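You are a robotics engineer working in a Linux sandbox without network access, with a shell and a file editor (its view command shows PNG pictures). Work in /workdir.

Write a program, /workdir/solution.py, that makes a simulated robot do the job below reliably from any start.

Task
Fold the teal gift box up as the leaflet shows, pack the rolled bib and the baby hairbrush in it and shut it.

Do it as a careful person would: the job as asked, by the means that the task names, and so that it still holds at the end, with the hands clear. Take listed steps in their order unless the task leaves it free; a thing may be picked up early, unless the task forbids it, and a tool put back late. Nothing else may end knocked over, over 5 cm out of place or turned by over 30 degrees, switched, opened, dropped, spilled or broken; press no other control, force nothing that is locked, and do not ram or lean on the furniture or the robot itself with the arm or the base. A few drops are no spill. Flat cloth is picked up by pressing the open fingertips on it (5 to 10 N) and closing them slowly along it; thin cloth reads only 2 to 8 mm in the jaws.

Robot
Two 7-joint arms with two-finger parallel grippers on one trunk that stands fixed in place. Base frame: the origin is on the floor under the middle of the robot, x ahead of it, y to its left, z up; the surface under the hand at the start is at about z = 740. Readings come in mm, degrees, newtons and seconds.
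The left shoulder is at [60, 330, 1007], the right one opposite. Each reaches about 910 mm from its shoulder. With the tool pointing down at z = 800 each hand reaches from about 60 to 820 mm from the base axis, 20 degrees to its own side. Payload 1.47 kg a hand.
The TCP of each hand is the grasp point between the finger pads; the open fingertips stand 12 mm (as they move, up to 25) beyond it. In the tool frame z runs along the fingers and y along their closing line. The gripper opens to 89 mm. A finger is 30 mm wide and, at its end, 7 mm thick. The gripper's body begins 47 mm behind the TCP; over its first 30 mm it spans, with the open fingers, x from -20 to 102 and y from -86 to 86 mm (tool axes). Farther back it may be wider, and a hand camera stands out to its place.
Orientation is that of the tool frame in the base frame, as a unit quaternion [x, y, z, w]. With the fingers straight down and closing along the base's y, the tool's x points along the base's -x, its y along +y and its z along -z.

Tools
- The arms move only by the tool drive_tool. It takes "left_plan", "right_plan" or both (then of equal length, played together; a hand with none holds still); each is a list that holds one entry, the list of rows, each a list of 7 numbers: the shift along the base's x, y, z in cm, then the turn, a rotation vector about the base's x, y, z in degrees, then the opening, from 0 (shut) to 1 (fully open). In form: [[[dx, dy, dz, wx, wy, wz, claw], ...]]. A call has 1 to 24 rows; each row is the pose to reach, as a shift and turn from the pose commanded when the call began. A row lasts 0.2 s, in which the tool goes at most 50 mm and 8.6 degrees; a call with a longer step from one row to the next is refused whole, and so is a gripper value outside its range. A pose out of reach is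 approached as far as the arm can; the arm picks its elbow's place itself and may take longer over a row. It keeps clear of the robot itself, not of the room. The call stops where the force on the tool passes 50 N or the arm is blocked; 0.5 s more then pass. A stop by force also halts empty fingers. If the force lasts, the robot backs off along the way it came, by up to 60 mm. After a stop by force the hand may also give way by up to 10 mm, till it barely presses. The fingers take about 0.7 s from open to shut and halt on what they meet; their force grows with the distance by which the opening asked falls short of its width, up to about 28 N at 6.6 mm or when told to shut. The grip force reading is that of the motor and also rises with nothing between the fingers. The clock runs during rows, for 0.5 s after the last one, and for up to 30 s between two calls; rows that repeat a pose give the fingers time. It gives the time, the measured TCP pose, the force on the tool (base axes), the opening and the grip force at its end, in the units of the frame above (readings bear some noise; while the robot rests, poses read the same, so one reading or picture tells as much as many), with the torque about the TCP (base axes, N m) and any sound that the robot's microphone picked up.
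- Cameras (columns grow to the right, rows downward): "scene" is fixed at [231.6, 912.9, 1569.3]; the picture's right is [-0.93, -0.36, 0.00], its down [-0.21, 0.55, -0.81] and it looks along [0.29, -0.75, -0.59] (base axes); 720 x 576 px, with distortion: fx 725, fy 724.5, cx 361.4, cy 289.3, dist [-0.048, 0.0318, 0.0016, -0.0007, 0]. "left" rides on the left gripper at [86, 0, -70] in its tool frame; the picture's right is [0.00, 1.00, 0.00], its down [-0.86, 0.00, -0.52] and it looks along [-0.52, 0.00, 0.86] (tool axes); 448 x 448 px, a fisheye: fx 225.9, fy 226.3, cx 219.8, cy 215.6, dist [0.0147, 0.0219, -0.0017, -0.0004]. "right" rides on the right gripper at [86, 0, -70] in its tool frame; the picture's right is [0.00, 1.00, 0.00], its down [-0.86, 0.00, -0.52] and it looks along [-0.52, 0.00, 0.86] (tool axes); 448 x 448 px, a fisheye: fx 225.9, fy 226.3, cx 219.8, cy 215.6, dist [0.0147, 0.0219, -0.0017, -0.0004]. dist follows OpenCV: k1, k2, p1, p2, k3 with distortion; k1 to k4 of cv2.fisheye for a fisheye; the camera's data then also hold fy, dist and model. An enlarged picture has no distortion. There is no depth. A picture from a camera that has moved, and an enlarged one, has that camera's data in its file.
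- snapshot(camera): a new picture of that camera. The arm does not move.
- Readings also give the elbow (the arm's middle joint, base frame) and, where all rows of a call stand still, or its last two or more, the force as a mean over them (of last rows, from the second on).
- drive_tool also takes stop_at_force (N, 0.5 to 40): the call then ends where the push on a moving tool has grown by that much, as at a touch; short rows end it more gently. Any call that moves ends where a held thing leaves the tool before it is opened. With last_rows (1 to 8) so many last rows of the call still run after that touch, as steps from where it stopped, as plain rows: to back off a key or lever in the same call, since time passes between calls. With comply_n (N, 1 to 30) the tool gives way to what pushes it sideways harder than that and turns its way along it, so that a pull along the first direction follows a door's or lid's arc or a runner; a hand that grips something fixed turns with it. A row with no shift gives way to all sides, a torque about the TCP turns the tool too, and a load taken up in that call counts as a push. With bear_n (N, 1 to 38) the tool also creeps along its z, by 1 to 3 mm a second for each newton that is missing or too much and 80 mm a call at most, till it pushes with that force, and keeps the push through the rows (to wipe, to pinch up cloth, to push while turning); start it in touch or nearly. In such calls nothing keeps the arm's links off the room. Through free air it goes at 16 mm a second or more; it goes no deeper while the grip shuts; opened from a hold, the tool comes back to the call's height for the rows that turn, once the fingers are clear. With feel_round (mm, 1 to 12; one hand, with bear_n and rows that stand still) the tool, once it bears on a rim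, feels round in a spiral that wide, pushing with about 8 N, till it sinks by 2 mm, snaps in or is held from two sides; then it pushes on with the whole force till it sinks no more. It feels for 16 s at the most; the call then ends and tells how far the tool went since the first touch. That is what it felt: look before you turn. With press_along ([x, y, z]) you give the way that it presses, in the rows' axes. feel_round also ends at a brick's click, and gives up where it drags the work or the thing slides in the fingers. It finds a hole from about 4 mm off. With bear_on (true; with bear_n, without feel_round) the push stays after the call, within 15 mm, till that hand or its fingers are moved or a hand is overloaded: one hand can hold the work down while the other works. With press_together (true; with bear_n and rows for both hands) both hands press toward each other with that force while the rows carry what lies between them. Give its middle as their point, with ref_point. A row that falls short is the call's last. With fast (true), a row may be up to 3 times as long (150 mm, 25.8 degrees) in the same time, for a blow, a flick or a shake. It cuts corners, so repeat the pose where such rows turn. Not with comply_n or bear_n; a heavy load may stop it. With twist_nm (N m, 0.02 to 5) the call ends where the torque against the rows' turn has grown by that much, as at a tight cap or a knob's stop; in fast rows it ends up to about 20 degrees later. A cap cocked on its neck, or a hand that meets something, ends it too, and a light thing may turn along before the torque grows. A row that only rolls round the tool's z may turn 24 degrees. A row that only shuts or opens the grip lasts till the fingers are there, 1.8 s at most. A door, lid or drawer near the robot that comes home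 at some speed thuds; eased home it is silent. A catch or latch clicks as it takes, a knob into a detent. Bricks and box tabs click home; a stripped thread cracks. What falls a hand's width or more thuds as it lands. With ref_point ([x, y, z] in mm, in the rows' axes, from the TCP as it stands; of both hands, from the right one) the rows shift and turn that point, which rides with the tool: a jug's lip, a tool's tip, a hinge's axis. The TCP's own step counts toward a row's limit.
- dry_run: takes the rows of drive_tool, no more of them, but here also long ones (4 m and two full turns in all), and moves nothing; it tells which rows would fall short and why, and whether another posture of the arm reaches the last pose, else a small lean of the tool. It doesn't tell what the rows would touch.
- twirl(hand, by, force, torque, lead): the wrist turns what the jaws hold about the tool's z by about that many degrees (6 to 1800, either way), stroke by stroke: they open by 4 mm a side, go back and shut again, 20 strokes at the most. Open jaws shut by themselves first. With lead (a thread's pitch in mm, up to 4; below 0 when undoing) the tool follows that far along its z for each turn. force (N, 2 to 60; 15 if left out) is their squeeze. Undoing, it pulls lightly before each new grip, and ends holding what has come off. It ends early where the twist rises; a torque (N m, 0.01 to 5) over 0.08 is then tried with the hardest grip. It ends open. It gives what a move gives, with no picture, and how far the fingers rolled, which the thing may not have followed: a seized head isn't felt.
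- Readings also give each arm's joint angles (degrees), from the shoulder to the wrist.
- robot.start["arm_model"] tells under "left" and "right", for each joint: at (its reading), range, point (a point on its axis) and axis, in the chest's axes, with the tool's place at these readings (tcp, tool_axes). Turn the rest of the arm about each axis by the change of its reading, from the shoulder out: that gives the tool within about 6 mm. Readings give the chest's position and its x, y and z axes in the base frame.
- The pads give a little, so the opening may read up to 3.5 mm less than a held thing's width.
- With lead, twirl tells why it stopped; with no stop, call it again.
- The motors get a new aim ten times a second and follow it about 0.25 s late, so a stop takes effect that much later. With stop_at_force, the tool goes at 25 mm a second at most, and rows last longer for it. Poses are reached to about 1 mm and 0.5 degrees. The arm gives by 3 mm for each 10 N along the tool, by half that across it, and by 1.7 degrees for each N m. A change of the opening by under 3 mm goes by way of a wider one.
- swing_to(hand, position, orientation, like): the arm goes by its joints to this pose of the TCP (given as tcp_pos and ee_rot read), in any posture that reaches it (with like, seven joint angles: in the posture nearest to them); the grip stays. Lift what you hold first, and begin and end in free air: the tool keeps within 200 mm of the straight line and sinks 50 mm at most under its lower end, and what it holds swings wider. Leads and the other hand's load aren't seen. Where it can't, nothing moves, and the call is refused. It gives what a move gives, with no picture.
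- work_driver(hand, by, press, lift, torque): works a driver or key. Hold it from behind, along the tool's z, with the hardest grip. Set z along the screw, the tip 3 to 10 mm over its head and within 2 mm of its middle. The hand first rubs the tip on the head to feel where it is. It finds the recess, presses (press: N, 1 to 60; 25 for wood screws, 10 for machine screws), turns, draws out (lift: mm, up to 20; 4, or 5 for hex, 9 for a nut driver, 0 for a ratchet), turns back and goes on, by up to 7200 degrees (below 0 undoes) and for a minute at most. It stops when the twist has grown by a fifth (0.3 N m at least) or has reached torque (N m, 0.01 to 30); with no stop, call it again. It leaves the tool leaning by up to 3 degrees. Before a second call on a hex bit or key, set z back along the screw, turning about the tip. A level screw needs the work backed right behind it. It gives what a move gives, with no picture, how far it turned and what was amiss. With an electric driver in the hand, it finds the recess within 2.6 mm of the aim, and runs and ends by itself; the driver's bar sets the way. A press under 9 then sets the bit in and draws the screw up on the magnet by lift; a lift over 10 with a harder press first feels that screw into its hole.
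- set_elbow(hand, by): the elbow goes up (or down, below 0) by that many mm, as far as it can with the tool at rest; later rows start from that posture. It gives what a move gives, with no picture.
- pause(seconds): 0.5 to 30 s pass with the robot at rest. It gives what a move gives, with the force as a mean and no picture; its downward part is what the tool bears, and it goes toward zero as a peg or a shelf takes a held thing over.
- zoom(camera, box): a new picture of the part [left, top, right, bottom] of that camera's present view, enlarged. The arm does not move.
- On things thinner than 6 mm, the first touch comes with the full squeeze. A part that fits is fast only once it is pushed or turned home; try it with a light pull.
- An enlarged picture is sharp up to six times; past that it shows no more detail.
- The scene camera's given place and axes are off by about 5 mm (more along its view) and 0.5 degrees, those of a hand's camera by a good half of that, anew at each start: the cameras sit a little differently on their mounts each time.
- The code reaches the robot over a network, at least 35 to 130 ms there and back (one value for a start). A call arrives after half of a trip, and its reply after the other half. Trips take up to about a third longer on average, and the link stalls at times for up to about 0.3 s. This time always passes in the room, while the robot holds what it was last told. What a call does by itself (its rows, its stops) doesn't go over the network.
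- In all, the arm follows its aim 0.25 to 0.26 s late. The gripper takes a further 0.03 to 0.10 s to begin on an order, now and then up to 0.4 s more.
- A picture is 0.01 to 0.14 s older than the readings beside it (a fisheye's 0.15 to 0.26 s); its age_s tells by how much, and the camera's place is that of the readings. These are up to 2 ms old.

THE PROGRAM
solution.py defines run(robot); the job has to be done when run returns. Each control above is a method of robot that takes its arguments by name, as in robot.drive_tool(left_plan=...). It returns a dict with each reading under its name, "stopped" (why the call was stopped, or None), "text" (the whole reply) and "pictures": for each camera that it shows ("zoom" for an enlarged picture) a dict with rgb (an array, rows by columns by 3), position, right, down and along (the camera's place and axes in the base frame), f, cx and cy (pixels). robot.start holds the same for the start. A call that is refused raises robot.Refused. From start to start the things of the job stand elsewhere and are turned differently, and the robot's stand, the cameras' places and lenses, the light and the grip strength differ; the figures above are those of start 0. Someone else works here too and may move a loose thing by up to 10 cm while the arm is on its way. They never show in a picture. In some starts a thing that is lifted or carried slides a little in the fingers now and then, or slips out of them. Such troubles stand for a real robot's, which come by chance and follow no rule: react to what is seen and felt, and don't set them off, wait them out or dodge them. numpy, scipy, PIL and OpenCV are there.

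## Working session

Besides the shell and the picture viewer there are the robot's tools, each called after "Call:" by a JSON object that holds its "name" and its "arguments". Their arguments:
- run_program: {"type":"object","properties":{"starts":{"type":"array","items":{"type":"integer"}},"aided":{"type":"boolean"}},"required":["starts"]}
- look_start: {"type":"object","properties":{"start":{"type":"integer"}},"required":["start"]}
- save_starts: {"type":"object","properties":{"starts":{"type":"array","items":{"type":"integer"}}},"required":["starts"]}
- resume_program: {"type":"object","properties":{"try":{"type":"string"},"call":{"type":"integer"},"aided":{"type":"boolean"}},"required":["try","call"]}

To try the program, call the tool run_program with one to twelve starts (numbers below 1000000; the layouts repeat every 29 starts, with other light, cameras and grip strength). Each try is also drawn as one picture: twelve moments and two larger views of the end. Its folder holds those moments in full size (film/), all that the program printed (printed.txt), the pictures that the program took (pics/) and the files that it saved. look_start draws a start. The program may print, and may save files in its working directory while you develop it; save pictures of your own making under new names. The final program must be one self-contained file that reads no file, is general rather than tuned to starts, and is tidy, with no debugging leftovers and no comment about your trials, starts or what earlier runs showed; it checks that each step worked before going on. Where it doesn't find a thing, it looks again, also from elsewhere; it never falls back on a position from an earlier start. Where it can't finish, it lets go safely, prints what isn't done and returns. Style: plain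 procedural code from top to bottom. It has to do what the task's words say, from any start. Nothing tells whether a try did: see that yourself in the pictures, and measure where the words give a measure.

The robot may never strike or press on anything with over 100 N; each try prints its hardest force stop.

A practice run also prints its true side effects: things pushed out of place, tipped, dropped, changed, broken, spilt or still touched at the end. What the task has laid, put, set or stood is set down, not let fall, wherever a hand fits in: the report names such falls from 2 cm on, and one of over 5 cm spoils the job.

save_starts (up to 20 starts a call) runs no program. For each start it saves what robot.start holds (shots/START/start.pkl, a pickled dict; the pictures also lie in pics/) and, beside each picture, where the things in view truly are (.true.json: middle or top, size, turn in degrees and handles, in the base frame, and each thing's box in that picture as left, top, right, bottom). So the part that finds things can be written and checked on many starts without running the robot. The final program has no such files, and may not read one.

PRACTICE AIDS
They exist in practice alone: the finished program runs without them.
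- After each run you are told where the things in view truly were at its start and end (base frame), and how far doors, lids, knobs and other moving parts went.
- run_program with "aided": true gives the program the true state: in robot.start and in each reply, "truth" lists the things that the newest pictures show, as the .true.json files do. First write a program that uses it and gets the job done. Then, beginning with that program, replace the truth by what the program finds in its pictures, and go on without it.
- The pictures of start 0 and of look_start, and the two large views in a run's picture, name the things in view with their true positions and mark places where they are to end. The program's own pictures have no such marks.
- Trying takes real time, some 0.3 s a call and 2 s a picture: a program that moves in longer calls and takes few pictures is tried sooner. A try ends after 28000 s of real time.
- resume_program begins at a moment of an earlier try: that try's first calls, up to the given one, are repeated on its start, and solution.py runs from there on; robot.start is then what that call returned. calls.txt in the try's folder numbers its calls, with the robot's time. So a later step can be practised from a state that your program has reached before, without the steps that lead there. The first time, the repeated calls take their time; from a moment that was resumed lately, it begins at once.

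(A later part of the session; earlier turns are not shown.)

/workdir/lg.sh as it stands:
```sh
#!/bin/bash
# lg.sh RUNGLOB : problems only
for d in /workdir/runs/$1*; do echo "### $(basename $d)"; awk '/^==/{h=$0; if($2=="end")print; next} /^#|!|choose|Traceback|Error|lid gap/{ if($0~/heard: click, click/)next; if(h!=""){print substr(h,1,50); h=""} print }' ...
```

Call:
{"name": "run_program", "arguments": {"starts": [18,19,22,23,25,26,28,3], "aided": true}}

```text
start 18: the program ran to its end; ended at 650 s after 353 calls; force stops 0; side effects: none; picture: runs/068_start18/film.png
truly, at the start (base frame, mm): teal gift box middle [621.0, -75.0, 741.0], turned 5.0 degrees; rolled bib middle [475.0, 382.0, 753.0], turned -32.0 degrees; teal gift box inside top [621.0, -73.0, 743.0], turned 5.0 degrees; baby hairbrush middle [640.0, -387.0, 752.0], turned 22.0 degrees; teal gift box left front ear middle [507.0, -187.0, 741.0], turned to -0.0 degrees (shut 90.0, open 0.0); teal gift box left side middle [498.0, -85.0, 741.0], turned to 0.0 degrees (shut 90.0, open 0.0); teal gift box left lid wing middle [492.0, 120.0, 741.0], turned to 0.0 degrees (shut 90.0, open 0.0); teal gift box left back ear middle [490.0, 17.0, 741.0], turned to 0.0 degrees (shut 90.0, open 0.0); teal gift box front wall middle [629.0, -178.0, 741.0], turned to -0.0 degrees (shut 90.0, open 0.0); teal gift box wall top middle [632.0, -207.0, 741.0], turned to -0.0 degrees (shut 90.0, open 0.0); teal gift box inner wall middle [634.0, -237.0, 741.0], turned to -0.0 degrees (shut 90.0, open 0.0); teal gift box lid middle [604.0, 126.0, 741.0], turned to 0.0 degrees (shut 90.0, open 0.0); teal gift box lid flap middle [596.0, 219.0, 741.0], turned to 0.0 degrees (shut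 90.0, open 0.0); teal gift box back wall middle [612.0, 28.0, 741.0], turned to -0.0 degrees (shut 90.0, open 0.0); thumb nut middle [475.0, -460.0, 748.0], turned 90.0 degrees; teal gift box right front ear middle [752.0, -167.0, 741.0], turned to -0.0 degrees (shut 90.0, open 0.0)
truly, at the end (base frame, mm): teal gift box wall top middle [587.0, -151.0, 795.0], turned to 89.1 degrees (shut 90.0, open 0.0); teal gift box lid middle [585.0, -71.0, 794.0], turned to 92.4 degrees (shut 90.0, open 0.0); teal gift box lid flap middle [587.0, -143.0, 772.0], turned to 87.1 degrees (shut 90.0, open 0.0); teal gift box inner wall middle [587.0, -147.0, 769.0], turned to 90.4 degrees (shut 90.0, open 0.0); teal gift box front wall middle [587.0, -154.0, 768.0], turned to 89.5 degrees (shut 90.0, open 0.0); teal gift box left lid wing middle [493.0, -76.0, 774.0], turned to 90.2 degrees (shut 90.0, open 0.0); teal gift box left side middle [488.0, -80.0, 768.0], turned to 89.3 degrees (shut 90.0, open 0.0); teal gift box back wall middle [583.0, 0.0, 768.0], turned to 87.7 degrees (shut 90.0, open 0.0); teal gift box right side middle [682.0, -76.0, 768.0], turned to 89.3 degrees (shut 90.0, open 0.0); leaflet middle [885.0, 22.0, 873.0], turned -86.0 degrees; plain roller middle [630.0, -468.0, 760.0], turned -90.0 degrees; thumb nut middle [475.0, -460.0, 748.0], turned 90.0 degrees
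truly, parts that move: teal gift box left front ear turns from 90 (shut) to 0 (open) degrees: -0 at the start, -14.1 to 143.8 on the way, 89.6 at the end; teal gift box left side turns from 90 (shut) to 0 (open) degrees: 0 at the start, 0 to 141.5 on the way, 89.3 at the end; teal gift box left lid wing turns from 90 (shut) to 0 (open) degrees: 0 at the start, 0 to 159.7 on the way, 90.2 at the end; teal gift box left back ear turns from 90 (shut) to 0 (open) degrees: 0 at the start, -14.1 to 159.4 on the way, 89.5 at the end; teal gift box front wall turns from 90 (shut) to 0 (open) degrees: -0 at the start, -0.1 to 90.5 on the way, 89.5 at the end; teal gift box wall top turns from 90 (shut) to 0 (open) degrees: -0 at the start, -0.1 to 153.5 on the way, 89.1 at the end; teal gift box inner wall turns from 90 (shut) to 0 (open) degrees: -0 at the start, -0 to 109.3 on the way, 90.4 at the end; teal gift box lid turns from 90 (shut) to 0 (open) degrees: 0 at the start, -8.1 to 92.4 on the way, 92.4 at the end

start 19: the program ran to its end; ended at 647 s after 352 calls; force stops 0; side effects: none; picture: runs/068_start19/film.png
truly, at the start (base frame, mm): teal gift box middle [567.0, -27.0, 741.0], turned -10.0 degrees; rolled bib middle [596.0, 435.0, 753.0], turned 48.0 degrees; teal gift box inside top [567.0, -25.0, 743.0], turned -10.0 degrees; baby hairbrush middle [515.0, -302.0, 752.0], turned -86.0 degrees; teal gift box left front ear middle [428.0, -105.0, 741.0], turned to -0.0 degrees (shut 90.0, open 0.0); teal gift box left lid wing middle [494.0, 195.0, 741.0], turned to 0.0 degrees (shut 90.0, open 0.0); teal gift box left back ear middle [465.0, 96.0, 741.0], turned to 0.0 degrees (shut 90.0, open 0.0); teal gift box inner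 wall middle [538.0, -187.0, 741.0], turned to -0.0 degrees (shut 90.0, open 0.0); teal gift box wall top middle [543.0, -158.0, 741.0], turned to -0.0 degrees (shut 90.0, open 0.0); teal gift box front wall middle [548.0, -128.0, 741.0], turned to -0.0 degrees (shut 90.0, open 0.0); teal gift box left side middle [446.0, -5.0, 741.0], turned to 0.0 degrees (shut 90.0, open 0.0); teal gift box lid middle [604.0, 171.0, 741.0], turned to 0.0 degrees (shut 90.0, open 0.0); teal gift box back wall middle [586.0, 75.0, 741.0], turned to -0.0 degrees (shut 90.0, open 0.0); teal gift box lid flap middle [620.0, 263.0, 741.0], turned to 0.0 degrees (shut 90.0, open 0.0); teal gift box right front ear middle [670.0, -150.0, 741.0], turned to -0.0 degrees (shut 90.0, open 0.0); thumb nut middle [475.0, -410.0, 748.0], turned 90.0 degrees
truly, at the end (base frame, mm): teal gift box middle [569.0, -3.0, 741.0], turned -3.0 degrees; teal gift box wall top middle [565.0, -76.0, 795.0], turned to 88.5 degrees (shut 90.0, open 0.0); teal gift box lid middle [569.0, 5.0, 798.0], turned to 89.3 degrees (shut 90.0, open 0.0); teal gift box lid flap middle [566.0, -68.0, 780.0], turned to 89.9 degrees (shut 90.0, open 0.0); teal gift box front wall middle [565.0, -80.0, 768.0], turned to 89.5 degrees (shut 90.0, open 0.0); teal gift box left lid wing middle [476.0, 5.0, 778.0], turned to 88.0 degrees (shut 90.0, open 0.0); teal gift box left side middle [472.0, 2.0, 768.0], turned to 89.1 degrees (shut 90.0, open 0.0); teal gift box right side middle [666.0, -8.0, 768.0], turned to 89.1 degrees (shut 90.0, open 0.0); teal gift box back wall middle [573.0, 75.0, 768.0], turned to 87.6 degrees (shut 90.0, open 0.0); leaflet middle [876.0, -17.0, 873.0], turned -81.0 degrees; plain roller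 middle [630.0, -418.0, 760.0], turned -90.0 degrees; thumb nut middle [475.0, -410.0, 748.0], turned 90.0 degrees
truly, parts that move: teal gift box left front ear turns from 90 (shut) to 0 (open) degrees: -0 at the start, -20.1 to 142.1 on the way, 89.6 at the end; teal gift box left lid wing turns from 90 (shut) to 0 (open) degrees: 0 at the start, 0 to 154.3 on the way, 88 at the end; teal gift box left back ear turns from 90 (shut) to 0 (open) degrees: 0 at the start, -20.1 to 162.6 on the way, 90.8 at the end; teal gift box inner wall turns from 90 (shut) to 0 (open) degrees: -0 at the start, -0 to 109 on the way, 90.7 at the end; teal gift box wall top turns from 90 (shut) to 0 (open) degrees: -0 at the start, -0.1 to 151.5 on the way, 88.5 at the end; teal gift box front wall turns from 90 (shut) to 0 (open) degrees: -0 at the start, -0 to 90.5 on the way, 89.5 at the end; teal gift box left side turns from 90 (shut) to 0 (open) degrees: 0 at the start, 0 to 143.5 on the way, 89.1 at the end; teal gift box lid turns from 90 (shut) to 0 (open) degrees: 0 at the start, -5.7 to 89.3 on the way, 89.3 at the end

start 22: the program ran to its end; ended at 659 s after 335 calls; force stops 0; side effects: none; picture: runs/068_start22/film.png
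truly, at the start (base frame, mm): teal gift box middle [546.0, -85.0, 741.0], turned -9.0 degrees; rolled bib middle [408.0, 313.0, 753.0], turned 126.0 degrees; teal gift box inside top [546.0, -83.0, 743.0], turned -9.0 degrees; baby hairbrush middle [675.0, -408.0, 752.0], turned -1.0 degrees; teal gift box left back ear middle [440.0, 34.0, 741.0], turned to 0.0 degrees (shut 90.0, open 0.0); teal gift box left front ear middle [409.0, -168.0, 741.0], turned to -0.0 degrees (shut 90.0, open 0.0); teal gift box left lid wing middle [465.0, 134.0, 741.0], turned to 0.0 degrees (shut 90.0, open 0.0); teal gift box inner wall middle [522.0, -246.0, 741.0], turned to -0.0 degrees (shut 90.0, open 0.0); teal gift box wall top middle [526.0, -217.0, 741.0], turned to -0.0 degrees (shut 90.0, open 0.0); teal gift box front wall middle [531.0, -187.0, 741.0], turned to -0.0 degrees (shut 90.0, open 0.0); teal gift box left side middle [424.0, -67.0, 741.0], turned to 0.0 degrees (shut 90.0, open 0.0); teal gift box back wall middle [561.0, 17.0, 741.0], turned to -0.0 degrees (shut 90.0, open 0.0); teal gift box lid middle [576.0, 114.0, 741.0], turned to 0.0 degrees (shut 90.0, open 0.0); teal gift box lid flap middle [590.0, 206.0, 741.0], turned to 0.0 degrees (shut 90.0, open 0.0); thumb nut middle [425.0, -510.0, 748.0], turned 90.0 degrees; teal gift box right front ear middle [653.0, -205.0, 741.0], turned to -0.0 degrees (shut 90.0, open 0.0)
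truly, at the end (base frame, mm): teal gift box wall top middle [534.0, -159.0, 795.0], turned to 89.2 degrees (shut 90.0, open 0.0); teal gift box lid middle [546.0, -80.0, 795.0], turned to 91.8 degrees (shut 90.0, open 0.0); teal gift box lid flap middle [536.0, -151.0, 772.0], turned to 87.3 degrees (shut 90.0, open 0.0); teal gift box inner wall middle [535.0, -155.0, 769.0], turned to 90.7 degrees (shut 90.0, open 0.0); teal gift box front wall middle [534.0, -162.0, 768.0], turned to 89.5 degrees (shut 90.0, open 0.0); teal gift box right side middle [641.0, -101.0, 768.0], turned to 89.3 degrees (shut 90.0, open 0.0); teal gift box back wall middle [557.0, -10.0, 768.0], turned to 88.1 degrees (shut 90.0, open 0.0); teal gift box left lid wing middle [455.0, -69.0, 774.0], turned to 90.4 degrees (shut 90.0, open 0.0); teal gift box left side middle [450.0, -72.0, 768.0], turned to 89.3 degrees (shut 90.0, open 0.0); leaflet middle [882.0, 9.0, 873.0], turned -96.0 degrees; plain roller middle [580.0, -518.0, 760.0], turned -90.0 degrees
truly, parts that move: teal gift box left back ear turns from 90 (shut) to 0 (open) degrees: 0 at the start, -14.9 to 164.7 on the way, 93.8 at the end; teal gift box left front ear turns from 90 (shut) to 0 (open) degrees: -0 at the start, -14.9 to 142.7 on the way, 89.6 at the end; teal gift box left lid wing turns from 90 (shut) to 0 (open) degrees: 0 at the start, 0 to 157.7 on the way, 90.4 at the end; teal gift box inner wall turns from 90 (shut) to 0 (open) degrees: -0 at the start, -0.3 to 108.6 on the way, 90.7 at the end; teal gift box wall top turns from 90 (shut) to 0 (open) degrees: -0 at the start, -0 to 154.8 on the way, 89.2 at the end; teal gift box front wall turns from 90 (shut) to 0 (open) degrees: -0 at the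 start, -0 to 90.5 on the way, 89.5 at the end; teal gift box left side turns from 90 (shut) to 0 (open) degrees: 0 at the start, 0 to 141.9 on the way, 89.3 at the end; teal gift box back wall turns from 90 (shut) to 0 (open) degrees: -0 at the start, -0.1 to 90.6 on the way, 88.1 at the end

start 23: the program ran to its end; ended at 671 s after 350 calls; force stops 0; side effects: none; picture: runs/068_start23/film.png
truly, at the start (base frame, mm): teal gift box middle [489.0, -84.0, 741.0], turned 35.0 degrees; rolled bib middle [538.0, 310.0, 753.0], turned -129.0 degrees; teal gift box inside top [488.0, -83.0, 743.0], turned 35.0 degrees; baby hairbrush middle [694.0, -291.0, 752.0], turned 69.0 degrees; teal gift box right lid wing middle [462.0, 148.0, 741.0], turned to 0.0 degrees (shut 90.0, open 0.0); thumb nut middle [425.0, -634.0, 748.0], turned 90.0 degrees; thumb nut middle [425.0, -572.0, 748.0], turned 90.0 degrees; teal gift box lid middle [373.0, 80.0, 741.0], turned to -0.0 degrees (shut 90.0, open 0.0); thumb nut middle [425.0, -696.0, 748.0], turned 90.0 degrees; teal gift box right back ear middle [530.0, 71.0, 741.0], turned to 0.0 degrees (shut 90.0, open 0.0); teal gift box lid flap middle [319.0, 157.0, 741.0], turned to 0.0 degrees (shut 90.0, open 0.0); thumb nut middle [425.0, -510.0, 748.0], turned 90.0 degrees; teal gift box back wall middle [429.0, 0.0, 741.0], turned to -0.0 degrees (shut 90.0, open 0.0); teal gift box left lid wing middle [279.0, 18.0, 741.0], turned to 0.0 degrees (shut 90.0, open 0.0); teal gift box right side middle [589.0, -13.0, 741.0], turned to 0.0 degrees (shut 90.0, open 0.0); plain roller middle [580.0, -638.0, 760.0], turned -90.0 degrees
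truly, at the end (base frame, mm): teal gift box wall top middle [516.0, -189.0, 795.0], turned to 88.9 degrees (shut 90.0, open 0.0); teal gift box lid middle [508.0, -109.0, 794.0], turned to 92.3 degrees (shut 90.0, open 0.0); teal gift box lid flap middle [515.0, -182.0, 772.0], turned to 86.4 degrees (shut 90.0, open 0.0); teal gift box inner wall middle [515.0, -186.0, 769.0], turned to 91.4 degrees (shut 90.0, open 0.0); teal gift box front wall middle [516.0, -193.0, 768.0], turned to 89.5 degrees (shut 90.0, open 0.0); teal gift box left lid wing middle [417.0, -121.0, 774.0], turned to 90.1 degrees (shut 90.0, open 0.0); teal gift box left side middle [412.0, -125.0, 768.0], turned to 89.3 degrees (shut 90.0, open 0.0); teal gift box back wall middle [501.0, -39.0, 768.0], turned to 87.8 degrees (shut 90.0, open 0.0); teal gift box right side middle [605.0, -107.0, 768.0], turned to 89.3 degrees (shut 90.0, open 0.0); leaflet middle [866.0, 49.0, 873.0], turned -80.0 degrees; thumb nut middle [425.0, -510.0, 748.0], turned 90.0 degrees; plain roller middle [580.0, -518.0, 760.0], turned -90.0 degrees
truly, parts that move: teal gift box right lid wing turns from 90 (shut) to 0 (open) degrees: 0 at the start, 0 to 162.5 on the way, 93.2 at the end; teal gift box lid turns from 90 (shut) to 0 (open) degrees: -0 at the start, -7.9 to 92.3 on the way, 92.3 at the end; teal gift box right back ear turns from 90 (shut) to 0 (open) degrees: 0 at the start, -13.6 to 162.8 on the way, 91.3 at the end; teal gift box lid flap turns from 90 (shut) to 0 (open) degrees: 0 at the start, -0.1 to 110.2 on the way, 86.4 at the end; teal gift box back wall turns from 90 (shut) to 0 (open) degrees: -0 at the start, -0.1 to 90.6 on the way, 87.8 at the end; teal gift box left lid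 wing turns from 90 (shut) to 0 (open) degrees: 0 at the start, 0 to 161.3 on the way, 90.1 at the end; teal gift box right side turns from 90 (shut) to 0 (open) degrees: 0 at the start, 0 to 141.2 on the way, 89.3 at the end; teal gift box left front ear turns from 90 (shut) to 0 (open) degrees: -0 at the start, -21.6 to 142.5 on the way, 89.6 at the end

start 25: the program ran to its end; ended at 635 s after 337 calls; force stops 0; side effects: none; picture: runs/068_start25/film.png
truly, at the start (base frame, mm): teal gift box middle [514.0, 16.0, 741.0], turned -12.0 degrees; rolled bib middle [665.0, 386.0, 753.0], turned -18.0 degrees; teal gift box inside top [514.0, 17.0, 743.0], turned -12.0 degrees; baby hairbrush middle [700.0, -317.0, 752.0], turned 134.0 degrees; thumb nut middle [475.0, -596.0, 748.0], turned 90.0 degrees; thumb nut middle [475.0, -534.0, 748.0], turned 90.0 degrees; guide rail middle [438.0, -830.0, 748.0], turned -90.0 degrees; guide rail middle [496.0, -830.0, 748.0], turned -90.0 degrees; brake roller middle [630.0, -598.0, 760.0], turned -90.0 degrees; thumb nut middle [475.0, -472.0, 748.0], turned 90.0 degrees; plain roller middle [630.0, -538.0, 760.0], turned -90.0 degrees; roller rest middle [630.0, -510.0, 745.0], turned -90.0 degrees; plain roller middle [630.0, -478.0, 760.0], turned -90.0 degrees; roller frame middle [635.0, -830.0, 770.0], turned -90.0 degrees; thumb nut middle [475.0, -410.0, 748.0], turned 90.0 degrees; plain roller middle [630.0, -418.0, 760.0], turned -90.0 degrees
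truly, at the end (base frame, mm): teal gift box wall top middle [499.0, -58.0, 795.0], turned to 90.2 degrees (shut 90.0, open 0.0); teal gift box lid middle [516.0, 21.0, 794.0], turned to 92.5 degrees (shut 90.0, open 0.0); teal gift box lid flap middle [501.0, -50.0, 772.0], turned to 87.0 degrees (shut 90.0, open 0.0); teal gift box inner wall middle [500.0, -54.0, 768.0], turned to 89.3 degrees (shut 90.0, open 0.0); teal gift box front wall middle [498.0, -61.0, 768.0], turned to 89.5 degrees (shut 90.0, open 0.0); teal gift box right side middle [609.0, -6.0, 768.0], turned to 89.3 degrees (shut 90.0, open 0.0); teal gift box back wall middle [531.0, 90.0, 768.0], turned to 87.7 degrees (shut 90.0, open 0.0); teal gift box left side middle [420.0, 35.0, 768.0], turned to 89.3 degrees (shut 90.0, open 0.0); thumb nut middle [475.0, -410.0, 748.0], turned 90.0 degrees
truly, parts that move: teal gift box left lid wing turns from 90 (shut) to 0 (open) degrees: 0 at the start, 0 to 159.8 on the way, 90.6 at the end; teal gift box lid turns from 90 (shut) to 0 (open) degrees: 0 at the start, -5.6 to 92.5 on the way, 92.5 at the end; teal gift box inner wall turns from 90 (shut) to 0 (open) degrees: -0 at the start, -0 to 108.3 on the way, 89.3 at the end; teal gift box left back ear turns from 90 (shut) to 0 (open) degrees: 0 at the start, -22 to 161.6 on the way, 90.2 at the end; teal gift box lid flap turns from 90 (shut) to 0 (open) degrees: 0 at the start, 0 to 108.2 on the way, 87 at the end; teal gift box wall top turns from 90 (shut) to 0 (open) degrees: -0 at the start, -0 to 153.2 on the way, 90.2 at the end; teal gift box back wall turns from 90 (shut) to 0 (open) degrees: -0 at the start, -0.1 to 90.6 on the way, 87.7 at the end; teal gift box front wall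 turns from 90 (shut) to 0 (open) degrees: -0 at the start, -0 to 90.5 on the way, 89.5 at the end

start 26: the program ran to its end; ended at 646 s after 342 calls; force stops 0; side effects: none; picture: runs/068_start26/film.png
truly, at the start (base frame, mm): teal gift box middle [546.0, -109.0, 741.0], turned 2.0 degrees; rolled bib middle [676.0, 259.0, 753.0], turned 44.0 degrees; teal gift box inside top [546.0, -108.0, 743.0], turned 2.0 degrees; baby hairbrush middle [655.0, -347.0, 752.0], turned -165.0 degrees; teal gift box left front ear middle [427.0, -217.0, 741.0], turned to -0.0 degrees (shut 90.0, open 0.0); teal gift box wall top middle [551.0, -242.0, 741.0], turned to -0.0 degrees (shut 90.0, open 0.0); teal gift box front wall middle [550.0, -213.0, 741.0], turned to -0.0 degrees (shut 90.0, open 0.0); teal gift box inner wall middle [552.0, -272.0, 741.0], turned to -0.0 degrees (shut 90.0, open 0.0); teal gift box left side middle [423.0, -114.0, 741.0], turned to 0.0 degrees (shut 90.0, open 0.0); teal gift box right front ear middle [673.0, -207.0, 741.0], turned to -0.0 degrees (shut 90.0, open 0.0); teal gift box right side middle [669.0, -105.0, 741.0], turned to 0.0 degrees (shut 90.0, open 0.0); teal gift box left back ear middle [419.0, -12.0, 741.0], turned to 0.0 degrees (shut 90.0, open 0.0); teal gift box back wall middle [542.0, -6.0, 741.0], turned to -0.0 degrees (shut 90.0, open 0.0); thumb nut middle [475.0, -510.0, 748.0], turned 90.0 degrees; plain roller middle [630.0, -519.0, 760.0], turned -90.0 degrees; teal gift box right back ear middle [665.0, -2.0, 741.0], turned to 0.0 degrees (shut 90.0, open 0.0)
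truly, at the end (base frame, mm): teal gift box wall top middle [520.0, -184.0, 795.0], turned to 89.5 degrees (shut 90.0, open 0.0); teal gift box lid middle [517.0, -104.0, 794.0], turned to 92.3 degrees (shut 90.0, open 0.0); teal gift box lid flap middle [519.0, -176.0, 772.0], turned to 87.0 degrees (shut 90.0, open 0.0); teal gift box inner wall middle [520.0, -181.0, 768.0], turned to 90.2 degrees (shut 90.0, open 0.0); teal gift box front wall middle [520.0, -188.0, 768.0], turned to 89.5 degrees (shut 90.0, open 0.0); teal gift box left lid wing middle [425.0, -110.0, 774.0], turned to 90.3 degrees (shut 90.0, open 0.0); teal gift box left side middle [421.0, -114.0, 768.0], turned to 89.3 degrees (shut 90.0, open 0.0); teal gift box back wall middle [515.0, -33.0, 768.0], turned to 87.8 degrees (shut 90.0, open 0.0); teal gift box right side middle [614.0, -108.0, 768.0], turned to 89.3 degrees (shut 90.0, open 0.0); leaflet middle [877.0, -147.0, 873.0], turned -80.0 degrees; thumb nut middle [475.0, -510.0, 748.0], turned 90.0 degrees; plain roller middle [630.0, -519.0, 760.0], turned -90.0 degrees
truly, parts that move: teal gift box left front ear turns from 90 (shut) to 0 (open) degrees: -0 at the start, -18.3 to 144.2 on the way, 89.6 at the end; teal gift box wall top turns from 90 (shut) to 0 (open) degrees: -0 at the start, -0.1 to 153.3 on the way, 89.5 at the end; teal gift box front wall turns from 90 (shut) to 0 (open) degrees: -0 at the start, -0 to 90.5 on the way, 89.5 at the end; teal gift box inner wall turns from 90 (shut) to 0 (open) degrees: -0 at the start, -0 to 108.4 on the way, 90.2 at the end; teal gift box left side turns from 90 (shut) to 0 (open) degrees: 0 at the start, 0 to 142.8 on the way, 89.3 at the end; teal gift box right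 front ear turns from 90 (shut) to 0 (open) degrees: -0 at the start, -5.9 to 143.4 on the way, 89.6 at the end; teal gift box right side turns from 90 (shut) to 0 (open) degrees: 0 at the start, 0 to 137.5 on the way, 89.3 at the end; teal gift box left back ear turns from 90 (shut) to 0 (open) degrees: 0 at the start, -18.2 to 162.1 on the way, 91.4 at the end

start 28: the program ran to its end; ended at 640 s after 335 calls; force stops 0; side effects: none; picture: runs/068_start28/film.png
truly, at the start (base frame, mm): teal gift box middle [534.0, -51.0, 741.0], turned 2.0 degrees; rolled bib middle [462.0, 383.0, 753.0], turned 95.0 degrees; teal gift box inside top [534.0, -49.0, 743.0], turned 2.0 degrees; baby hairbrush middle [686.0, -357.0, 752.0], turned -22.0 degrees; teal gift box left lid wing middle [415.0, 150.0, 741.0], turned to 0.0 degrees (shut 90.0, open 0.0); teal gift box lid flap middle [523.0, 244.0, 741.0], turned to 0.0 degrees (shut 90.0, open 0.0); teal gift box lid middle [527.0, 150.0, 741.0], turned to 0.0 degrees (shut 90.0, open 0.0); teal gift box left back ear middle [408.0, 47.0, 741.0], turned to 0.0 degrees (shut 90.0, open 0.0); teal gift box left front ear middle [415.0, -158.0, 741.0], turned to -0.0 degrees (shut 90.0, open 0.0); teal gift box back wall middle [530.0, 53.0, 741.0], turned to -0.0 degrees (shut 90.0, open 0.0); teal gift box inner wall middle [540.0, -213.0, 741.0], turned to -0.0 degrees (shut 90.0, open 0.0); teal gift box wall top middle [539.0, -184.0, 741.0], turned to -0.0 degrees (shut 90.0, open 0.0); teal gift box front wall middle [538.0, -154.0, 741.0], turned to -0.0 degrees (shut 90.0, open 0.0); teal gift box left side middle [411.0, -55.0, 741.0], turned to 0.0 degrees (shut 90.0, open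 0.0); teal gift box right lid wing middle [639.0, 158.0, 741.0], turned to 0.0 degrees (shut 90.0, open 0.0); thumb nut middle [425.0, -460.0, 748.0], turned 90.0 degrees
truly, at the end (base frame, mm): teal gift box wall top middle [538.0, -123.0, 795.0], turned to 90.3 degrees (shut 90.0, open 0.0); teal gift box lid middle [534.0, -43.0, 794.0], turned to 92.6 degrees (shut 90.0, open 0.0); teal gift box lid flap middle [537.0, -115.0, 771.0], turned to 86.7 degrees (shut 90.0, open 0.0); teal gift box inner wall middle [537.0, -120.0, 768.0], turned to 89.3 degrees (shut 90.0, open 0.0); teal gift box front wall middle [538.0, -127.0, 768.0], turned to 89.5 degrees (shut 90.0, open 0.0); teal gift box back wall middle [531.0, 28.0, 768.0], turned to 87.8 degrees (shut 90.0, open 0.0); teal gift box left side middle [437.0, -54.0, 768.0], turned to 89.3 degrees (shut 90.0, open 0.0); teal gift box right side middle [631.0, -45.0, 768.0], turned to 89.3 degrees (shut 90.0, open 0.0); leaflet middle [854.0, -59.0, 873.0], turned -91.0 degrees; plain roller middle [580.0, -468.0, 760.0], turned -90.0 degrees; thumb nut middle [425.0, -460.0, 748.0], turned 90.0 degrees
truly, parts that move: teal gift box left lid wing turns from 90 (shut) to 0 (open) degrees: 0 at the start, 0 to 161.2 on the way, 90.6 at the end; teal gift box lid flap turns from 90 (shut) to 0 (open) degrees: 0 at the start, 0 to 106.3 on the way, 86.7 at the end; teal gift box lid turns from 90 (shut) to 0 (open) degrees: 0 at the start, -3.6 to 92.6 on the way, 92.6 at the end; teal gift box left back ear turns from 90 (shut) to 0 (open) degrees: 0 at the start, -17.6 to 163.9 on the way, 90.8 at the end; teal gift box left front ear turns from 90 (shut) to 0 (open) degrees: -0 at the start, -17.6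 to 142.3 on the way, 89.6 at the end; teal gift box back wall turns from 90 (shut) to 0 (open) degrees: -0 at the start, -0.1 to 90.6 on the way, 87.8 at the end; teal gift box inner wall turns from 90 (shut) to 0 (open) degrees: -0 at the start, -0 to 108.6 on the way, 89.3 at the end; teal gift box wall top turns from 90 (shut) to 0 (open) degrees: -0 at the start, -0 to 153.6 on the way, 90.3 at the end

start 3: the program ran to its end; ended at 616 s after 335 calls; force stops 0; side effects: none; picture: runs/068_start3/film.png
truly, at the start (base frame, mm): teal gift box middle [564.0, 55.0, 741.0], turned 178.0 degrees; rolled bib middle [492.0, 309.0, 753.0], turned 27.0 degrees; teal gift box inside top [564.0, 54.0, 743.0], turned 178.0 degrees; baby hairbrush middle [577.0, -348.0, 752.0], turned 0.0 degrees; teal gift box right lid wing middle [445.0, -145.0, 741.0], turned to 0.0 degrees (shut 90.0, open 0.0); teal gift box right back ear middle [438.0, -43.0, 741.0], turned to 0.0 degrees (shut 90.0, open 0.0); teal gift box lid middle [557.0, -146.0, 741.0], turned to 0.0 degrees (shut 90.0, open 0.0); teal gift box back wall middle [561.0, -48.0, 741.0], turned to -0.0 degrees (shut 90.0, open 0.0); teal gift box lid flap middle [553.0, -239.0, 741.0], turned to 0.0 degrees (shut 90.0, open 0.0); teal gift box right front ear middle [445.0, 162.0, 741.0], turned to -0.0 degrees (shut 90.0, open 0.0); teal gift box right side middle [441.0, 60.0, 741.0], turned to 0.0 degrees (shut 90.0, open 0.0); teal gift box front wall middle [568.0, 159.0, 741.0], turned to -0.0 degrees (shut 90.0, open 0.0); teal gift box wall top middle [569.0, 188.0, 741.0], turned to -0.0 degrees (shut 90.0, open 0.0); teal gift box left lid wing middle [669.0, -153.0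, 741.0], turned to 0.0 degrees (shut 90.0, open 0.0); teal gift box inner wall middle [571.0, 218.0, 741.0], turned to -0.0 degrees (shut 90.0, open 0.0); teal gift box left back ear middle [684.0, -52.0, 741.0], turned to 0.0 degrees (shut 90.0, open 0.0)
truly, at the end (base frame, mm): teal gift box middle [561.0, 52.0, 741.0], turned 178.0 degrees; teal gift box wall top middle [564.0, 125.0, 795.0], turned to 89.8 degrees (shut 90.0, open 0.0); teal gift box lid middle [561.0, 45.0, 794.0], turned to 92.2 degrees (shut 90.0, open 0.0); teal gift box lid flap middle [563.0, 118.0, 772.0], turned to 86.5 degrees (shut 90.0, open 0.0); teal gift box inner wall middle [564.0, 122.0, 768.0], turned to 90.5 degrees (shut 90.0, open 0.0); teal gift box front wall middle [564.0, 129.0, 768.0], turned to 89.5 degrees (shut 90.0, open 0.0); teal gift box right lid wing middle [469.0, 52.0, 774.0], turned to 90.5 degrees (shut 90.0, open 0.0); teal gift box right side middle [465.0, 55.0, 768.0], turned to 89.3 degrees (shut 90.0, open 0.0); teal gift box back wall middle [559.0, -25.0, 768.0], turned to 88.0 degrees (shut 90.0, open 0.0); teal gift box left side middle [658.0, 49.0, 768.0], turned to 89.3 degrees (shut 90.0, open 0.0); teal gift box right back ear middle [491.0, -17.0, 768.0], turned to 93.1 degrees (shut 90.0, open 0.0); leaflet middle [875.0, 50.0, 873.0], turned -94.0 degrees
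truly, parts that move: teal gift box right lid wing turns from 90 (shut) to 0 (open) degrees: 0 at the start, 0 to 161 on the way, 90.5 at the end; teal gift box right back ear turns from 90 (shut) to 0 (open) degrees: 0 at the start, -14.3 to 163.4 on the way, 93.1 at the end; teal gift box lid turns from 90 (shut) to 0 (open) degrees: 0 at the start, -7.7 to 92.2 on the way, 92.2 at the end; teal gift box back wall turns from 90 (shut) to 0 (open) degrees: -0 at the start, -0.2 to 90.6 on the way, 88 at the end; teal gift box lid flap turns from 90 (shut) to 0 (open) degrees: 0 at the start, 0 to 111.4 on the way, 86.5 at the end; teal gift box right front ear turns from 90 (shut) to 0 (open) degrees: -0 at the start, -14.3 to 143.3 on the way, 89.6 at the end; teal gift box right side turns from 90 (shut) to 0 (open) degrees: 0 at the start, 0 to 141.5 on the way, 89.3 at the end; teal gift box front wall turns from 90 (shut) to 0 (open) degrees: -0 at the start, -0 to 90.5 on the way, 89.5 at the end
```

```bash
cd /workdir; ./lg.sh 068; ./tk.sh 068_start19 0,60 2>/dev/null | tail -40; cat tk.sh
```

```text
### 068_start18
== 1 bring the blank and the things within reach t
  choose [574. -80.   0.] [] edge 380.0 0.0 1140
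  choose [574. -80.   0.] [] edge 380.0 0.0 1140
  choose [580.4 -77.7   1.3] [] edge 380.0 0.0 1140
== 18 shut the lid t584.6 |box -0 -2 1 y-0.2 t0 fw
  lid gap 140 30 10 |box -0 -2 1 y-0.2 t0 fw=90 wt=88 iw=91 bw=35 f=57 ns=89 nfe=90 nbe=92 nw=90 fs=89 ffe=90 fbe=93 fw=94
  lid gap 0 89 91 |box -0 0 1 y-0.2 t0 fw=90 wt=89 iw=90 bw=88 lid=92 f=87 ns=89 nfe=90 nbe=90 nw=90 fs=89 ffe=90 fbe=90 fw=93
# The box is folded, packed and shut.
== end t650 |box -0 0 1 y-0.2 t0 fw=90 wt=89 iw=90 bw=88 lid=92 f=87 ns=89 nfe=90 nbe=90 nw=90 fs=89 ffe=90 fbe=90 fw=93
### 068_start19
== 1 bring the blank and the things within reach t
  choose [562.   0.  -4.] [] edge 382.0 -0.005 1019
  choose [562.9  -3.2  -4.6] [] edge 382.0 -0.005 1019
== 18 shut the lid t582.5 |box -1 -1 1 y0.2 t0 fw=
  lid gap 140 30 10 |box -1 -1 1 y0.2 t0 fw=90 wt=88 iw=92 bw=36 f=59 ns=89 nfe=90 nbe=94 nw=88 fs=89 ffe=90 fbe=93 fw=96
  lid gap 0 89 91 |box 6 0 1 y1.3 t0 fw=90 wt=88 iw=91 bw=88 lid=89 f=90 ns=89 nfe=90 nbe=91 nw=88 fs=89 ffe=90 fbe=91 fw=96
# The box is folded, packed and shut.
== end t647 |box 6 0 1 y1.3 t0 fw=90 wt=88 iw=91 bw=88 lid=89 f=90 ns=89 nfe=90 nbe=91 nw=88 fs=89 ffe=90 fbe=91 fw=96
### 068_start22
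== 1 bring the blank and the things within reach t
  choose [545.6 -86.   -8.4] [] edge 332.0 0.0 1587
== 18 shut the lid t590.9 |box 0 1 1 y-0.6 t0 fw=9
  lid gap 140 30 10 |box 0 1 1 y-0.6 t0 fw=90 wt=87 iw=92 bw=36 f=59 ns=89 nfe=90 nbe=96 nw=90 fs=89 ffe=90 fbe=94 fw=96
  lid gap 0 89 91 |box -0 1 1 y-0.6 t0 fw=90 wt=89 iw=91 bw=88 lid=92 f=87 ns=89 nfe=90 nbe=94 nw=90 fs=89 ffe=90 fbe=94 fw=96
# The box is folded, packed and shut.
== end t658 |box -0 1 1 y-0.6 t0 fw=90 wt=89 iw=91 bw=88 lid=92 f=87 ns=89 nfe=90 nbe=94 nw=90 fs=89 ffe=90 fbe=94 fw=96
### 068_start23
== 1 bring the blank and the things within reach t
  choose [ 508. -120.    0.] [] edge 331.0 0.0 847
  choose [ 508.9 -118.2    5.2] [] edge 331.0 0.0 847
== 18 shut the lid t603.5 |box 0 -0 1 y-0.7 t0 fw=
  lid gap 140 30 10 |box 0 -0 1 y-0.7 t0 fw=90 wt=86 iw=93 bw=36 f=57 ns=89 nfe=90 nbe=97 nw=90 fs=89 ffe=90 fbe=94 fw=93
  lid gap 0 89 91 |box 3 -0 1 y-0.6 t0 fw=90 wt=89 iw=91 bw=88 lid=92 f=86 ns=89 nfe=90 nbe=91 nw=90 fs=89 ffe=90 fbe=92 fw=93
# The box is folded, packed and shut.
== end t670 |box 3 -0 1 y-0.6 t0 fw=90 wt=89 iw=91 bw=88 lid=92 f=86 ns=89 nfe=90 nbe=91 nw=90 fs=89 ffe=90 fbe=92 fw=93
### 068_start25
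== 1 bring the blank and the things within reach t
  choose [514.7  15.  -12.2] [] edge 383.0 -0.005 1286
== 18 shut the lid t572.1 |box -1 -1 1 y-0.0 t0 fw
  lid gap 140 30 10 |box -1 -1 1 y-0.0 t0 fw=90 wt=88 iw=91 bw=35 f=59 ns=89 nfe=90 nbe=93 nw=91 fs=89 ffe=90 fbe=96 fw=95
  lid gap 0 89 91 |box -1 -1 1 y-0.0 t0 fw=90 wt=90 iw=89 bw=88 lid=92 f=87 ns=89 nfe=90 nbe=90 nw=91 fs=89 ffe=90 fbe=90 fw=95
# The box is folded, packed and shut.
== end t635 |box -1 -1 1 y-0.0 t0 fw=90 wt=90 iw=89 bw=88 lid=92 f=87 ns=89 nfe=90 nbe=90 nw=91 fs=89 ffe=90 fbe=90 fw=95
### 068_start26
== 1 bring the blank and the things within reach t
  choose [ 502. -110.    0.] [] edge 383.0 -0.005 1419
  choose [ 514.5 -108.5    1.8] [] edge 383.0 -0.005 1419
== 18 shut the lid t581.6 |box -1 -0 1 y-0.1 t0 fw
  lid gap 140 30 10 |box -1 -0 1 y-0.1 t0 fw=90 wt=88 iw=91 bw=34 f=60 ns=89 nfe=90 nbe=93 nw=90 fs=89 ffe=90 fbe=96 fw=94
  lid gap 0 89 91 |box 1 -2 1 y-0.2 t0 fw=90 wt=90 iw=90 bw=88 lid=92 f=87 ns=89 nfe=90 nbe=92 nw=90 fs=89 ffe=90 fbe=92 fw=94
# The box is folded, packed and shut.
== end t646 |box 1 -2 1 y-0.2 t0 fw=90 wt=90 iw=90 bw=88 lid=92 f=87 ns=89 nfe=90 nbe=92 nw=90 fs=89 ffe=90 fbe=92 fw=94
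### 068_start28
== 1 bring the blank and the things within reach t
  choose [534.9 -50.5   2.1] [] edge 332.0 0.0 1517
== 18 shut the lid t572.5 |box -1 0 1 y-0.4 t0 fw=
  lid gap 140 30 10 |box -1 0 1 y-0.4 t0 fw=90 wt=88 iw=91 bw=36 f=59 ns=89 nfe=90 nbe=94 nw=91 fs=89 ffe=90 fbe=95 fw=93
  lid gap 0 89 91 |box 1 -1 1 y0.5 t0 fw=90 wt=90 iw=89 bw=88 lid=93 f=87 ns=89 nfe=90 nbe=91 nw=91 fs=89 ffe=90 fbe=91 fw=93
# The box is folded, packed and shut.
== end t640 |box 1 -1 1 y0.5 t0 fw=90 wt=90 iw=89 bw=88 lid=93 f=87 ns=89 nfe=90 nbe=91 nw=91 fs=89 ffe=90 fbe=91 fw=93
### 068_start3
== 1 bring the blank and the things within reach t
  choose [564.4  55.1  -2. ] [] edge 381.0 -0.005 1289
== 18 shut the lid t552.0 |box 0 -0 1 y0.1 t0 fw=9
  lid gap 140 30 10 |box 0 -0 1 y0.1 t0 fw=90 wt=87 iw=92 bw=37 f=58 ns=89 nfe=90 nbe=94 nw=91 fs=89 ffe=90 fbe=94 fw=93
  lid gap 0 89 91 |box 0 2 1 y0.1 t0 fw=90 wt=90 iw=90 bw=88 lid=92 f=86 ns=89 nfe=90 nbe=93 nw=90 fs=89 ffe=90 fbe=93 fw=93
# The box is folded, packed and shut.
== end t616 |box 0 2 1 y0.1 t0 fw=90 wt=90 iw=90 bw=88 lid=92 f=86 ns=89 nfe=90 nbe=93 nw=90 fs=89 ffe=90 fbe=93 fw=93
## 068_start19
#!/bin/bash
# tk.sh RUNPREFIX : the tuck, last lines
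for d in /workdir/runs/$1*; do echo "## $(basename $d)"; grep -E '^(tuck_lid|shut_lid)' $d/verbose.txt | sed -n "${2:-3,12}p" | sed -E 's/^[a-z_]+:[0-9]+ t[0-9]+\|//; s/ t0 fw=90 wt=[0-9]+ iw=[0-9]+//; s/ ns=.*//' ; done
```

View /workdir/runs/068_start19/film.png

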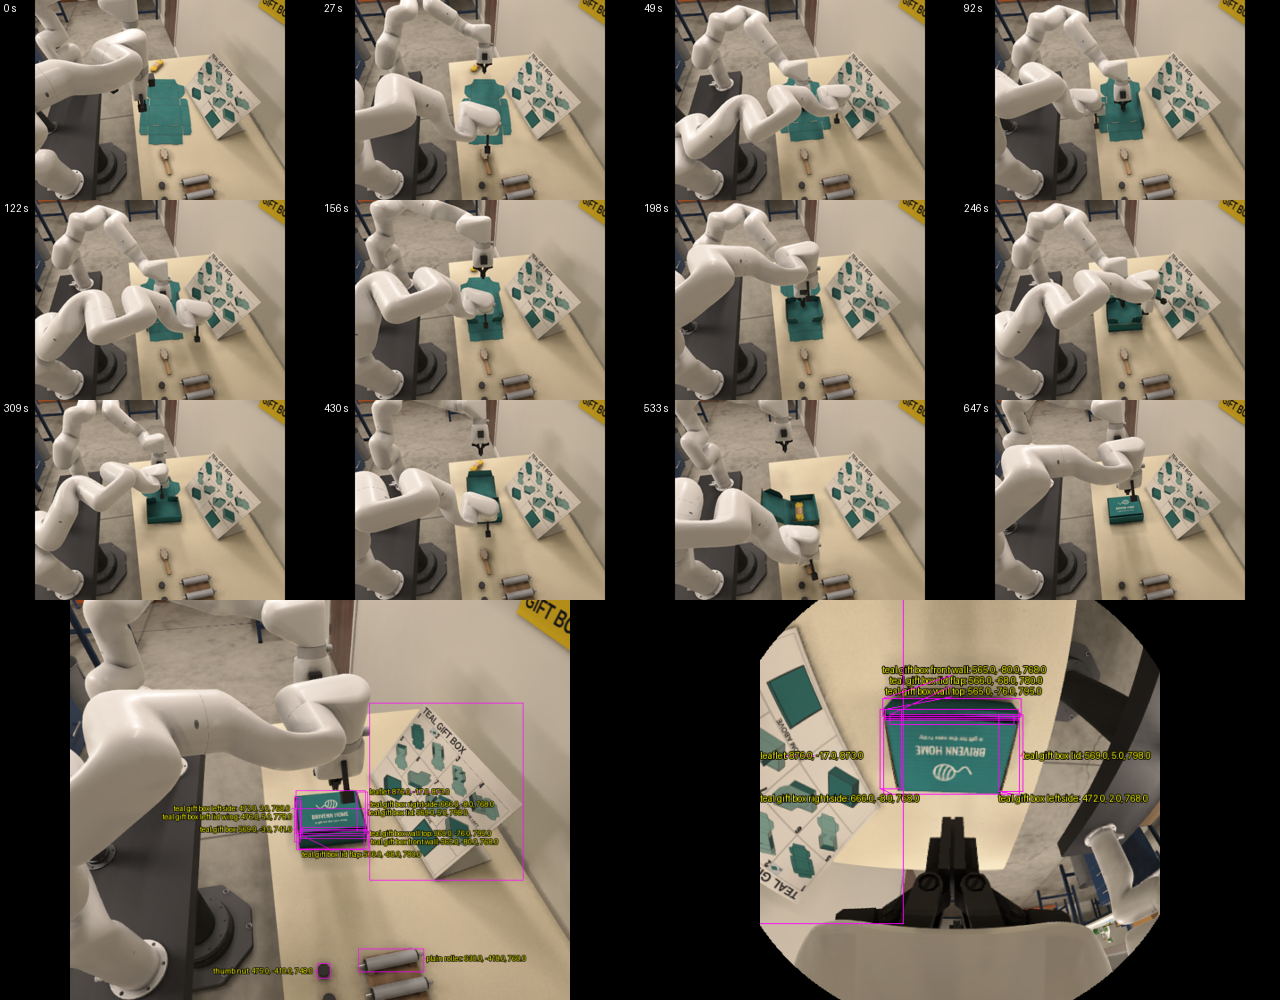

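```bash
cd /workdir; ./tk.sh 068_start19 1,40; ./tk.sh 068_start18 1,40; grep -A3 -E '^== 1[567]' runs/068_start19/log.txt | cut -c1-200; grep find runs/068_start19/log.txt | tail -8
```

```text
## 068_start19
F 0.6 -80.6 52.9 F -1 -0 14|L -4.0 55.7 92.3 F 1 2 2 |box -0 1 1 y0.3 bw=91 lid=40 f=59
F 4.0 -103.0 48.3 F -0 1 7|L -3.7 55.4 92.3 F 0 1 1 |box 1 -12 1 y0.3 bw=90 lid=29 f=59
F 8.7 -96.9 47.8 F -5 -9 28|L -3.8 55.7 92.3 F 1 2 0 |box 4 -8 1 y1.3 bw=91 lid=34 f=59
F 8.8 -96.8 47.8 F -6 -9 28|L -3.5 42.2 80.1 F 1 1 3 |box 4 -7 1 y1.3 bw=91 lid=59 f=59
F 2.2 -117.9 72.7 F 0 0 0|L -3.2 42.8 79.3 F -0 0 3 |box 4 -7 1 y1.3 bw=90 lid=60 f=59
F 2.2 -102.6 70.4 F -0 -0 -1|L -3.2 43.2 79.3 F 0 1 2 |box 4 -7 1 y1.3 bw=91 lid=60 f=59
F 0.8 -95.9 66.3 F 1 -2 -0|L -3.2 43.5 80.2 F -2 2 5 |box 4 -7 1 y1.3 bw=90 lid=59 f=70
F 1.2 -88.1 64.4 F -1 -2 0|L -2.8 44.5 81.3 F -2 3 6 |box 4 -7 1 y1.3 bw=90 lid=57 f=82
F 1.8 -79.0 64.1 F 0 -3 -0|L -2.2 45.3 82.6 F -2 4 9 |box 5 -8 1 y1.3 bw=91 lid=54 f=94
F 1.9 -79.1 64.1 F 1 -3 0|L -2.2 45.3 82.7 F -3 4 8 |box 5 -8 1 y1.3 bw=91 lid=54 f=94
F 2.3 -80.0 63.4 F 2 -3 0|L -0.6 44.2 81.9 F -6 6 14 |box 7 -9 1 y1.3 bw=91 lid=55 f=95
F 2.2 -79.9 63.3 F 2 -4 0|L -0.5 44.2 81.9 F -4 5 14 |box 7 -9 1 y1.3 bw=91 lid=55 f=95
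F 1.0 -79.2 62.8 F -0 -3 -0|L 0.7 42.6 79.1 F -3 4 12 |box 8 -9 1 y1.3 bw=91 lid=59 f=105
F 1.1 -79.0 63.0 F 1 -3 -0|L 0.9 42.4 78.9 F -3 4 12 |box 8 -9 1 y1.3 bw=91 lid=59 f=106
F 1.1 -78.3 63.8 F -1 -2 -3|L 0.9 40.7 74.7 F -1 2 10 |box 8 -9 1 y1.3 bw=91 lid=65 f=115
F 1.5 -79.8 64.1 F 1 -2 -1|L 0.7 40.6 73.2 F 1 1 6 |box 8 -9 1 y1.3 bw=90 lid=67 f=114
F 1.1 -79.9 63.4 F -0 -2 -1|L 0.8 40.2 71.2 F -0 2 8 |box 8 -9 1 y1.3 bw=90 lid=71 f=114
F 2.0 -82.6 64.4 F 0 -2 -2|L 0.7 39.9 70.5 F -0 1 7 |box 8 -9 1 y1.3 bw=90 lid=72 f=110
F 1.9 -82.9 63.9 F -0 -2 0|L 0.7 41.1 68.0 F -0 2 7 |box 8 -9 1 y1.3 bw=88 lid=77 f=108
F 2.1 -94.8 30.1 F 0 -3 1|L -1.2 41.2 63.6 F 1 3 2 |box 6 -3 1 y2.3 bw=91 lid=80 f=97
F 1.3 -93.7 30.0 F 1 -2 -0|L -1.2 39.8 58.2 F -0 1 2 |box 6 -2 1 y1.3 bw=90 lid=87 f=93
F 1.4 -92.6 30.2 F -1 0 1|L -1.2 39.0 116.8 F -0 -0 0 |box 6 0 1 y1.3 bw=88 lid=89 f=90
## 068_start18
F 0.5 -78.5 54.5 F 0 -0 15|L -4.7 60.6 89.5 F 0 1 2 |box -1 -1 1 y-0.2 bw=91 lid=38 f=57
F 1.1 -101.3 43.8 F -1 0 0|L -4.7 60.4 89.4 F 0 1 2 |box -1 -1 1 y-0.2 bw=90 lid=38 f=57
F 0.5 -92.3 28.0 F 1 -1 0|L -4.7 60.7 89.2 F -1 1 2 |box -1 -1 1 y-0.2 bw=90 lid=38 f=57
F 0.2 -92.4 28.0 F -0 -2 0|L -4.6 47.0 73.8 F -1 1 1 |box -1 -1 1 y-0.2 bw=91 lid=68 f=57
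F -0.2 -114.2 70.6 F 0 -0 -1|L -3.8 45.5 74.5 F 0 0 2 |box -1 -2 1 y-0.2 bw=90 lid=67 f=57
F 0.7 -102.0 68.6 F -0 -1 0|L -4.0 46.6 75.5 F -1 1 4 |box -1 -2 1 y-0.2 bw=90 lid=66 f=63
F -0.8 -93.9 66.0 F 1 -2 1|L -3.7 47.1 76.7 F -2 3 6 |box -1 -2 1 y-0.2 bw=90 lid=64 f=77
F 0.2 -86.5 63.9 F -0 -2 -0|L -3.5 47.1 77.4 F -1 3 7 |box -0 -2 1 y-0.2 bw=90 lid=63 f=88
F -0.6 -76.6 62.1 F 1 -3 -0|L -3.4 47.3 77.9 F -2 4 8 |box -0 -2 1 y-0.2 bw=90 lid=62 f=102
F -0.6 -76.6 62.1 F 2 -4 -1|L -3.3 47.3 77.9 F -3 4 8 |box -0 -2 1 y-0.2 bw=90 lid=62 f=102
F -1.7 -76.5 61.2 F 1 -3 -0|L -1.7 44.5 76.2 F -1 4 10 |box 1 -3 1 y-0.2 bw=90 lid=64 f=108
F -1.6 -76.5 61.2 F 1 -3 0|L -1.7 44.5 76.2 F -2 3 10 |box 1 -3 1 y-0.2 bw=90 lid=64 f=108
F -1.0 -76.5 61.9 F 0 -2 -0|L -2.1 43.5 71.1 F -1 3 8 |box 1 -3 1 y-0.2 bw=90 lid=71 f=112
F -1.0 -76.4 62.0 F 0 -2 -1|L -2.1 43.5 71.0 F -0 2 8 |box 1 -3 1 y-0.2 bw=90 lid=71 f=112
F -1.0 -76.5 61.9 F 1 -3 -0|L -1.9 43.6 69.0 F -0 1 8 |box 1 -3 1 y-0.2 bw=90 lid=74 f=112
F -1.1 -77.8 61.1 F -1 -3 -0|L -1.9 43.5 68.5 F -0 1 8 |box 1 -3 1 y-0.2 bw=90 lid=75 f=110
F -0.4 -78.7 61.0 F 0 -3 -0|L -2.1 44.0 65.7 F -1 4 9 |box 1 -3 1 y-0.2 bw=88 lid=79 f=107
F -0.5 -81.7 61.1 F 0 -3 0|L -1.8 44.1 65.2 F 0 2 8 |box 1 -3 1 y-0.2 bw=88 lid=80 f=99
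F -0.3 -82.0 61.5 F -0 -3 0|L -1.8 44.7 62.9 F -1 4 8 |box 1 -3 1 y-0.2 bw=87 lid=84 f=93
F 1.5 -93.3 28.4 F 1 -2 -0|L -3.8 44.0 58.4 F 1 1 2 |box -0 -2 1 y-0.2 bw=87 lid=90 f=90
F 1.2 -92.4 28.6 F 0 -2 -0|L -3.5 42.0 55.5 F -2 1 6 |box -0 -1 1 y-0.2 bw=88 lid=92 f=88
F 1.3 -92.2 28.5 F -0 -1 -0|L -3.7 42.8 112.4 F -0 -1 0 |box -0 0 1 y-0.2 bw=88 lid=92 f=87
== 15 pack the bib t482.2 |box 1 1 1 y-0.2 t0 fw=90 wt=86 iw=93 bw=37 f=59 ns=89 nfe=90 nbe=94 nw=88 fs=89 ffe=90 fbe=93 fw=96
  see(pack) t484 [563.   -4.2  85.1] n618 mis 0/2506 0/2405 err -1.1 -1.1 y0.1 bw=36/37 fw=102/96 f=49/59 lid=2/-0 nw=88/88
  find bib [594.  430.3  50. ] 1.00 err [-2.  -4.7] 2
  find bib [591.9 432.4  47. ] 1.00 err [-4.1 -2.6] -1
--
== 16 pack the hairbrush t517.6 |box 1 1 1 y-0.2 t0 fw=90 wt=86 iw=93 bw=37 f=59 ns=89 nfe=90 nbe=94 nw=88 fs=89 ffe=90 fbe=93 fw=96
  see(pack) t521 [562.9  -4.4  85.1] n620 mis 0/2239 0/2133 err -1.3 -1.0 y0.1 bw=36/37 fw=102/96 f=48/59 lid=2/-0 nw=89/88
  find brush [ 516.2 -303.8   94.3] 0.94 err [ 1.2 -1.8] 0
  find brush [ 516.  -304.3   95.6] 0.95 err [ 1.  -2.3] 2
--
== 17 turn the box back t555.0 |box 1 1 1 y-0.1 t0 fw=90 wt=86 iw=93 bw=37 f=59 ns=89 nfe=90 nbe=94 nw=88 fs=89 ffe=90 fbe=93 fw=96
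  see(turn_box) t557 [562.9  -4.2  85.2] n622 mis 0/2117 0/2008 err -1.1 -1.0 y0.2 bw=36/37 fw=101/96 f=49/59 lid=1/-0 nw=90/88
  see(turn_box) t582 [563.8  -1.9  -4.2] n628 mis 0/1858 0/1703 err 0.7 1.2 y-0.2 bw=34/36 fw=96/96 f=57/59 lid=4/-0 nw=88/88
== 18 shut the lid t582.5 |box -1 -1 1 y0.2 t0 fw=90 wt=88 iw=92 bw=36 f=59 ns=89 nfe=90 nbe=94 nw=88 fs=89 ffe=90 fbe=93 fw=96
  find bib [594.  430.3  50. ] 1.00 err [-2.  -4.7] 2
  find bib [591.9 432.4  47. ] 1.00 err [-4.1 -2.6] -1
  find bib [592.  430.4  50.8] 1.00 err [-4.  -4.6] 3
  find bib [537.7  -1.4  83. ] 0.99 err [1.7 4.6] -0
  find brush [ 516.2 -303.8   94.3] 0.94 err [ 1.2 -1.8] 0
  find brush [ 516.  -304.3   95.6] 0.95 err [ 1.  -2.3] 2
  find brush [ 516.5 -304.    95.6] 0.82 err [ 1.5 -2. ] 2
  find brush [591.8 -12.8 264.7] 0.89 err [ 1.8 -0.8] -1
```

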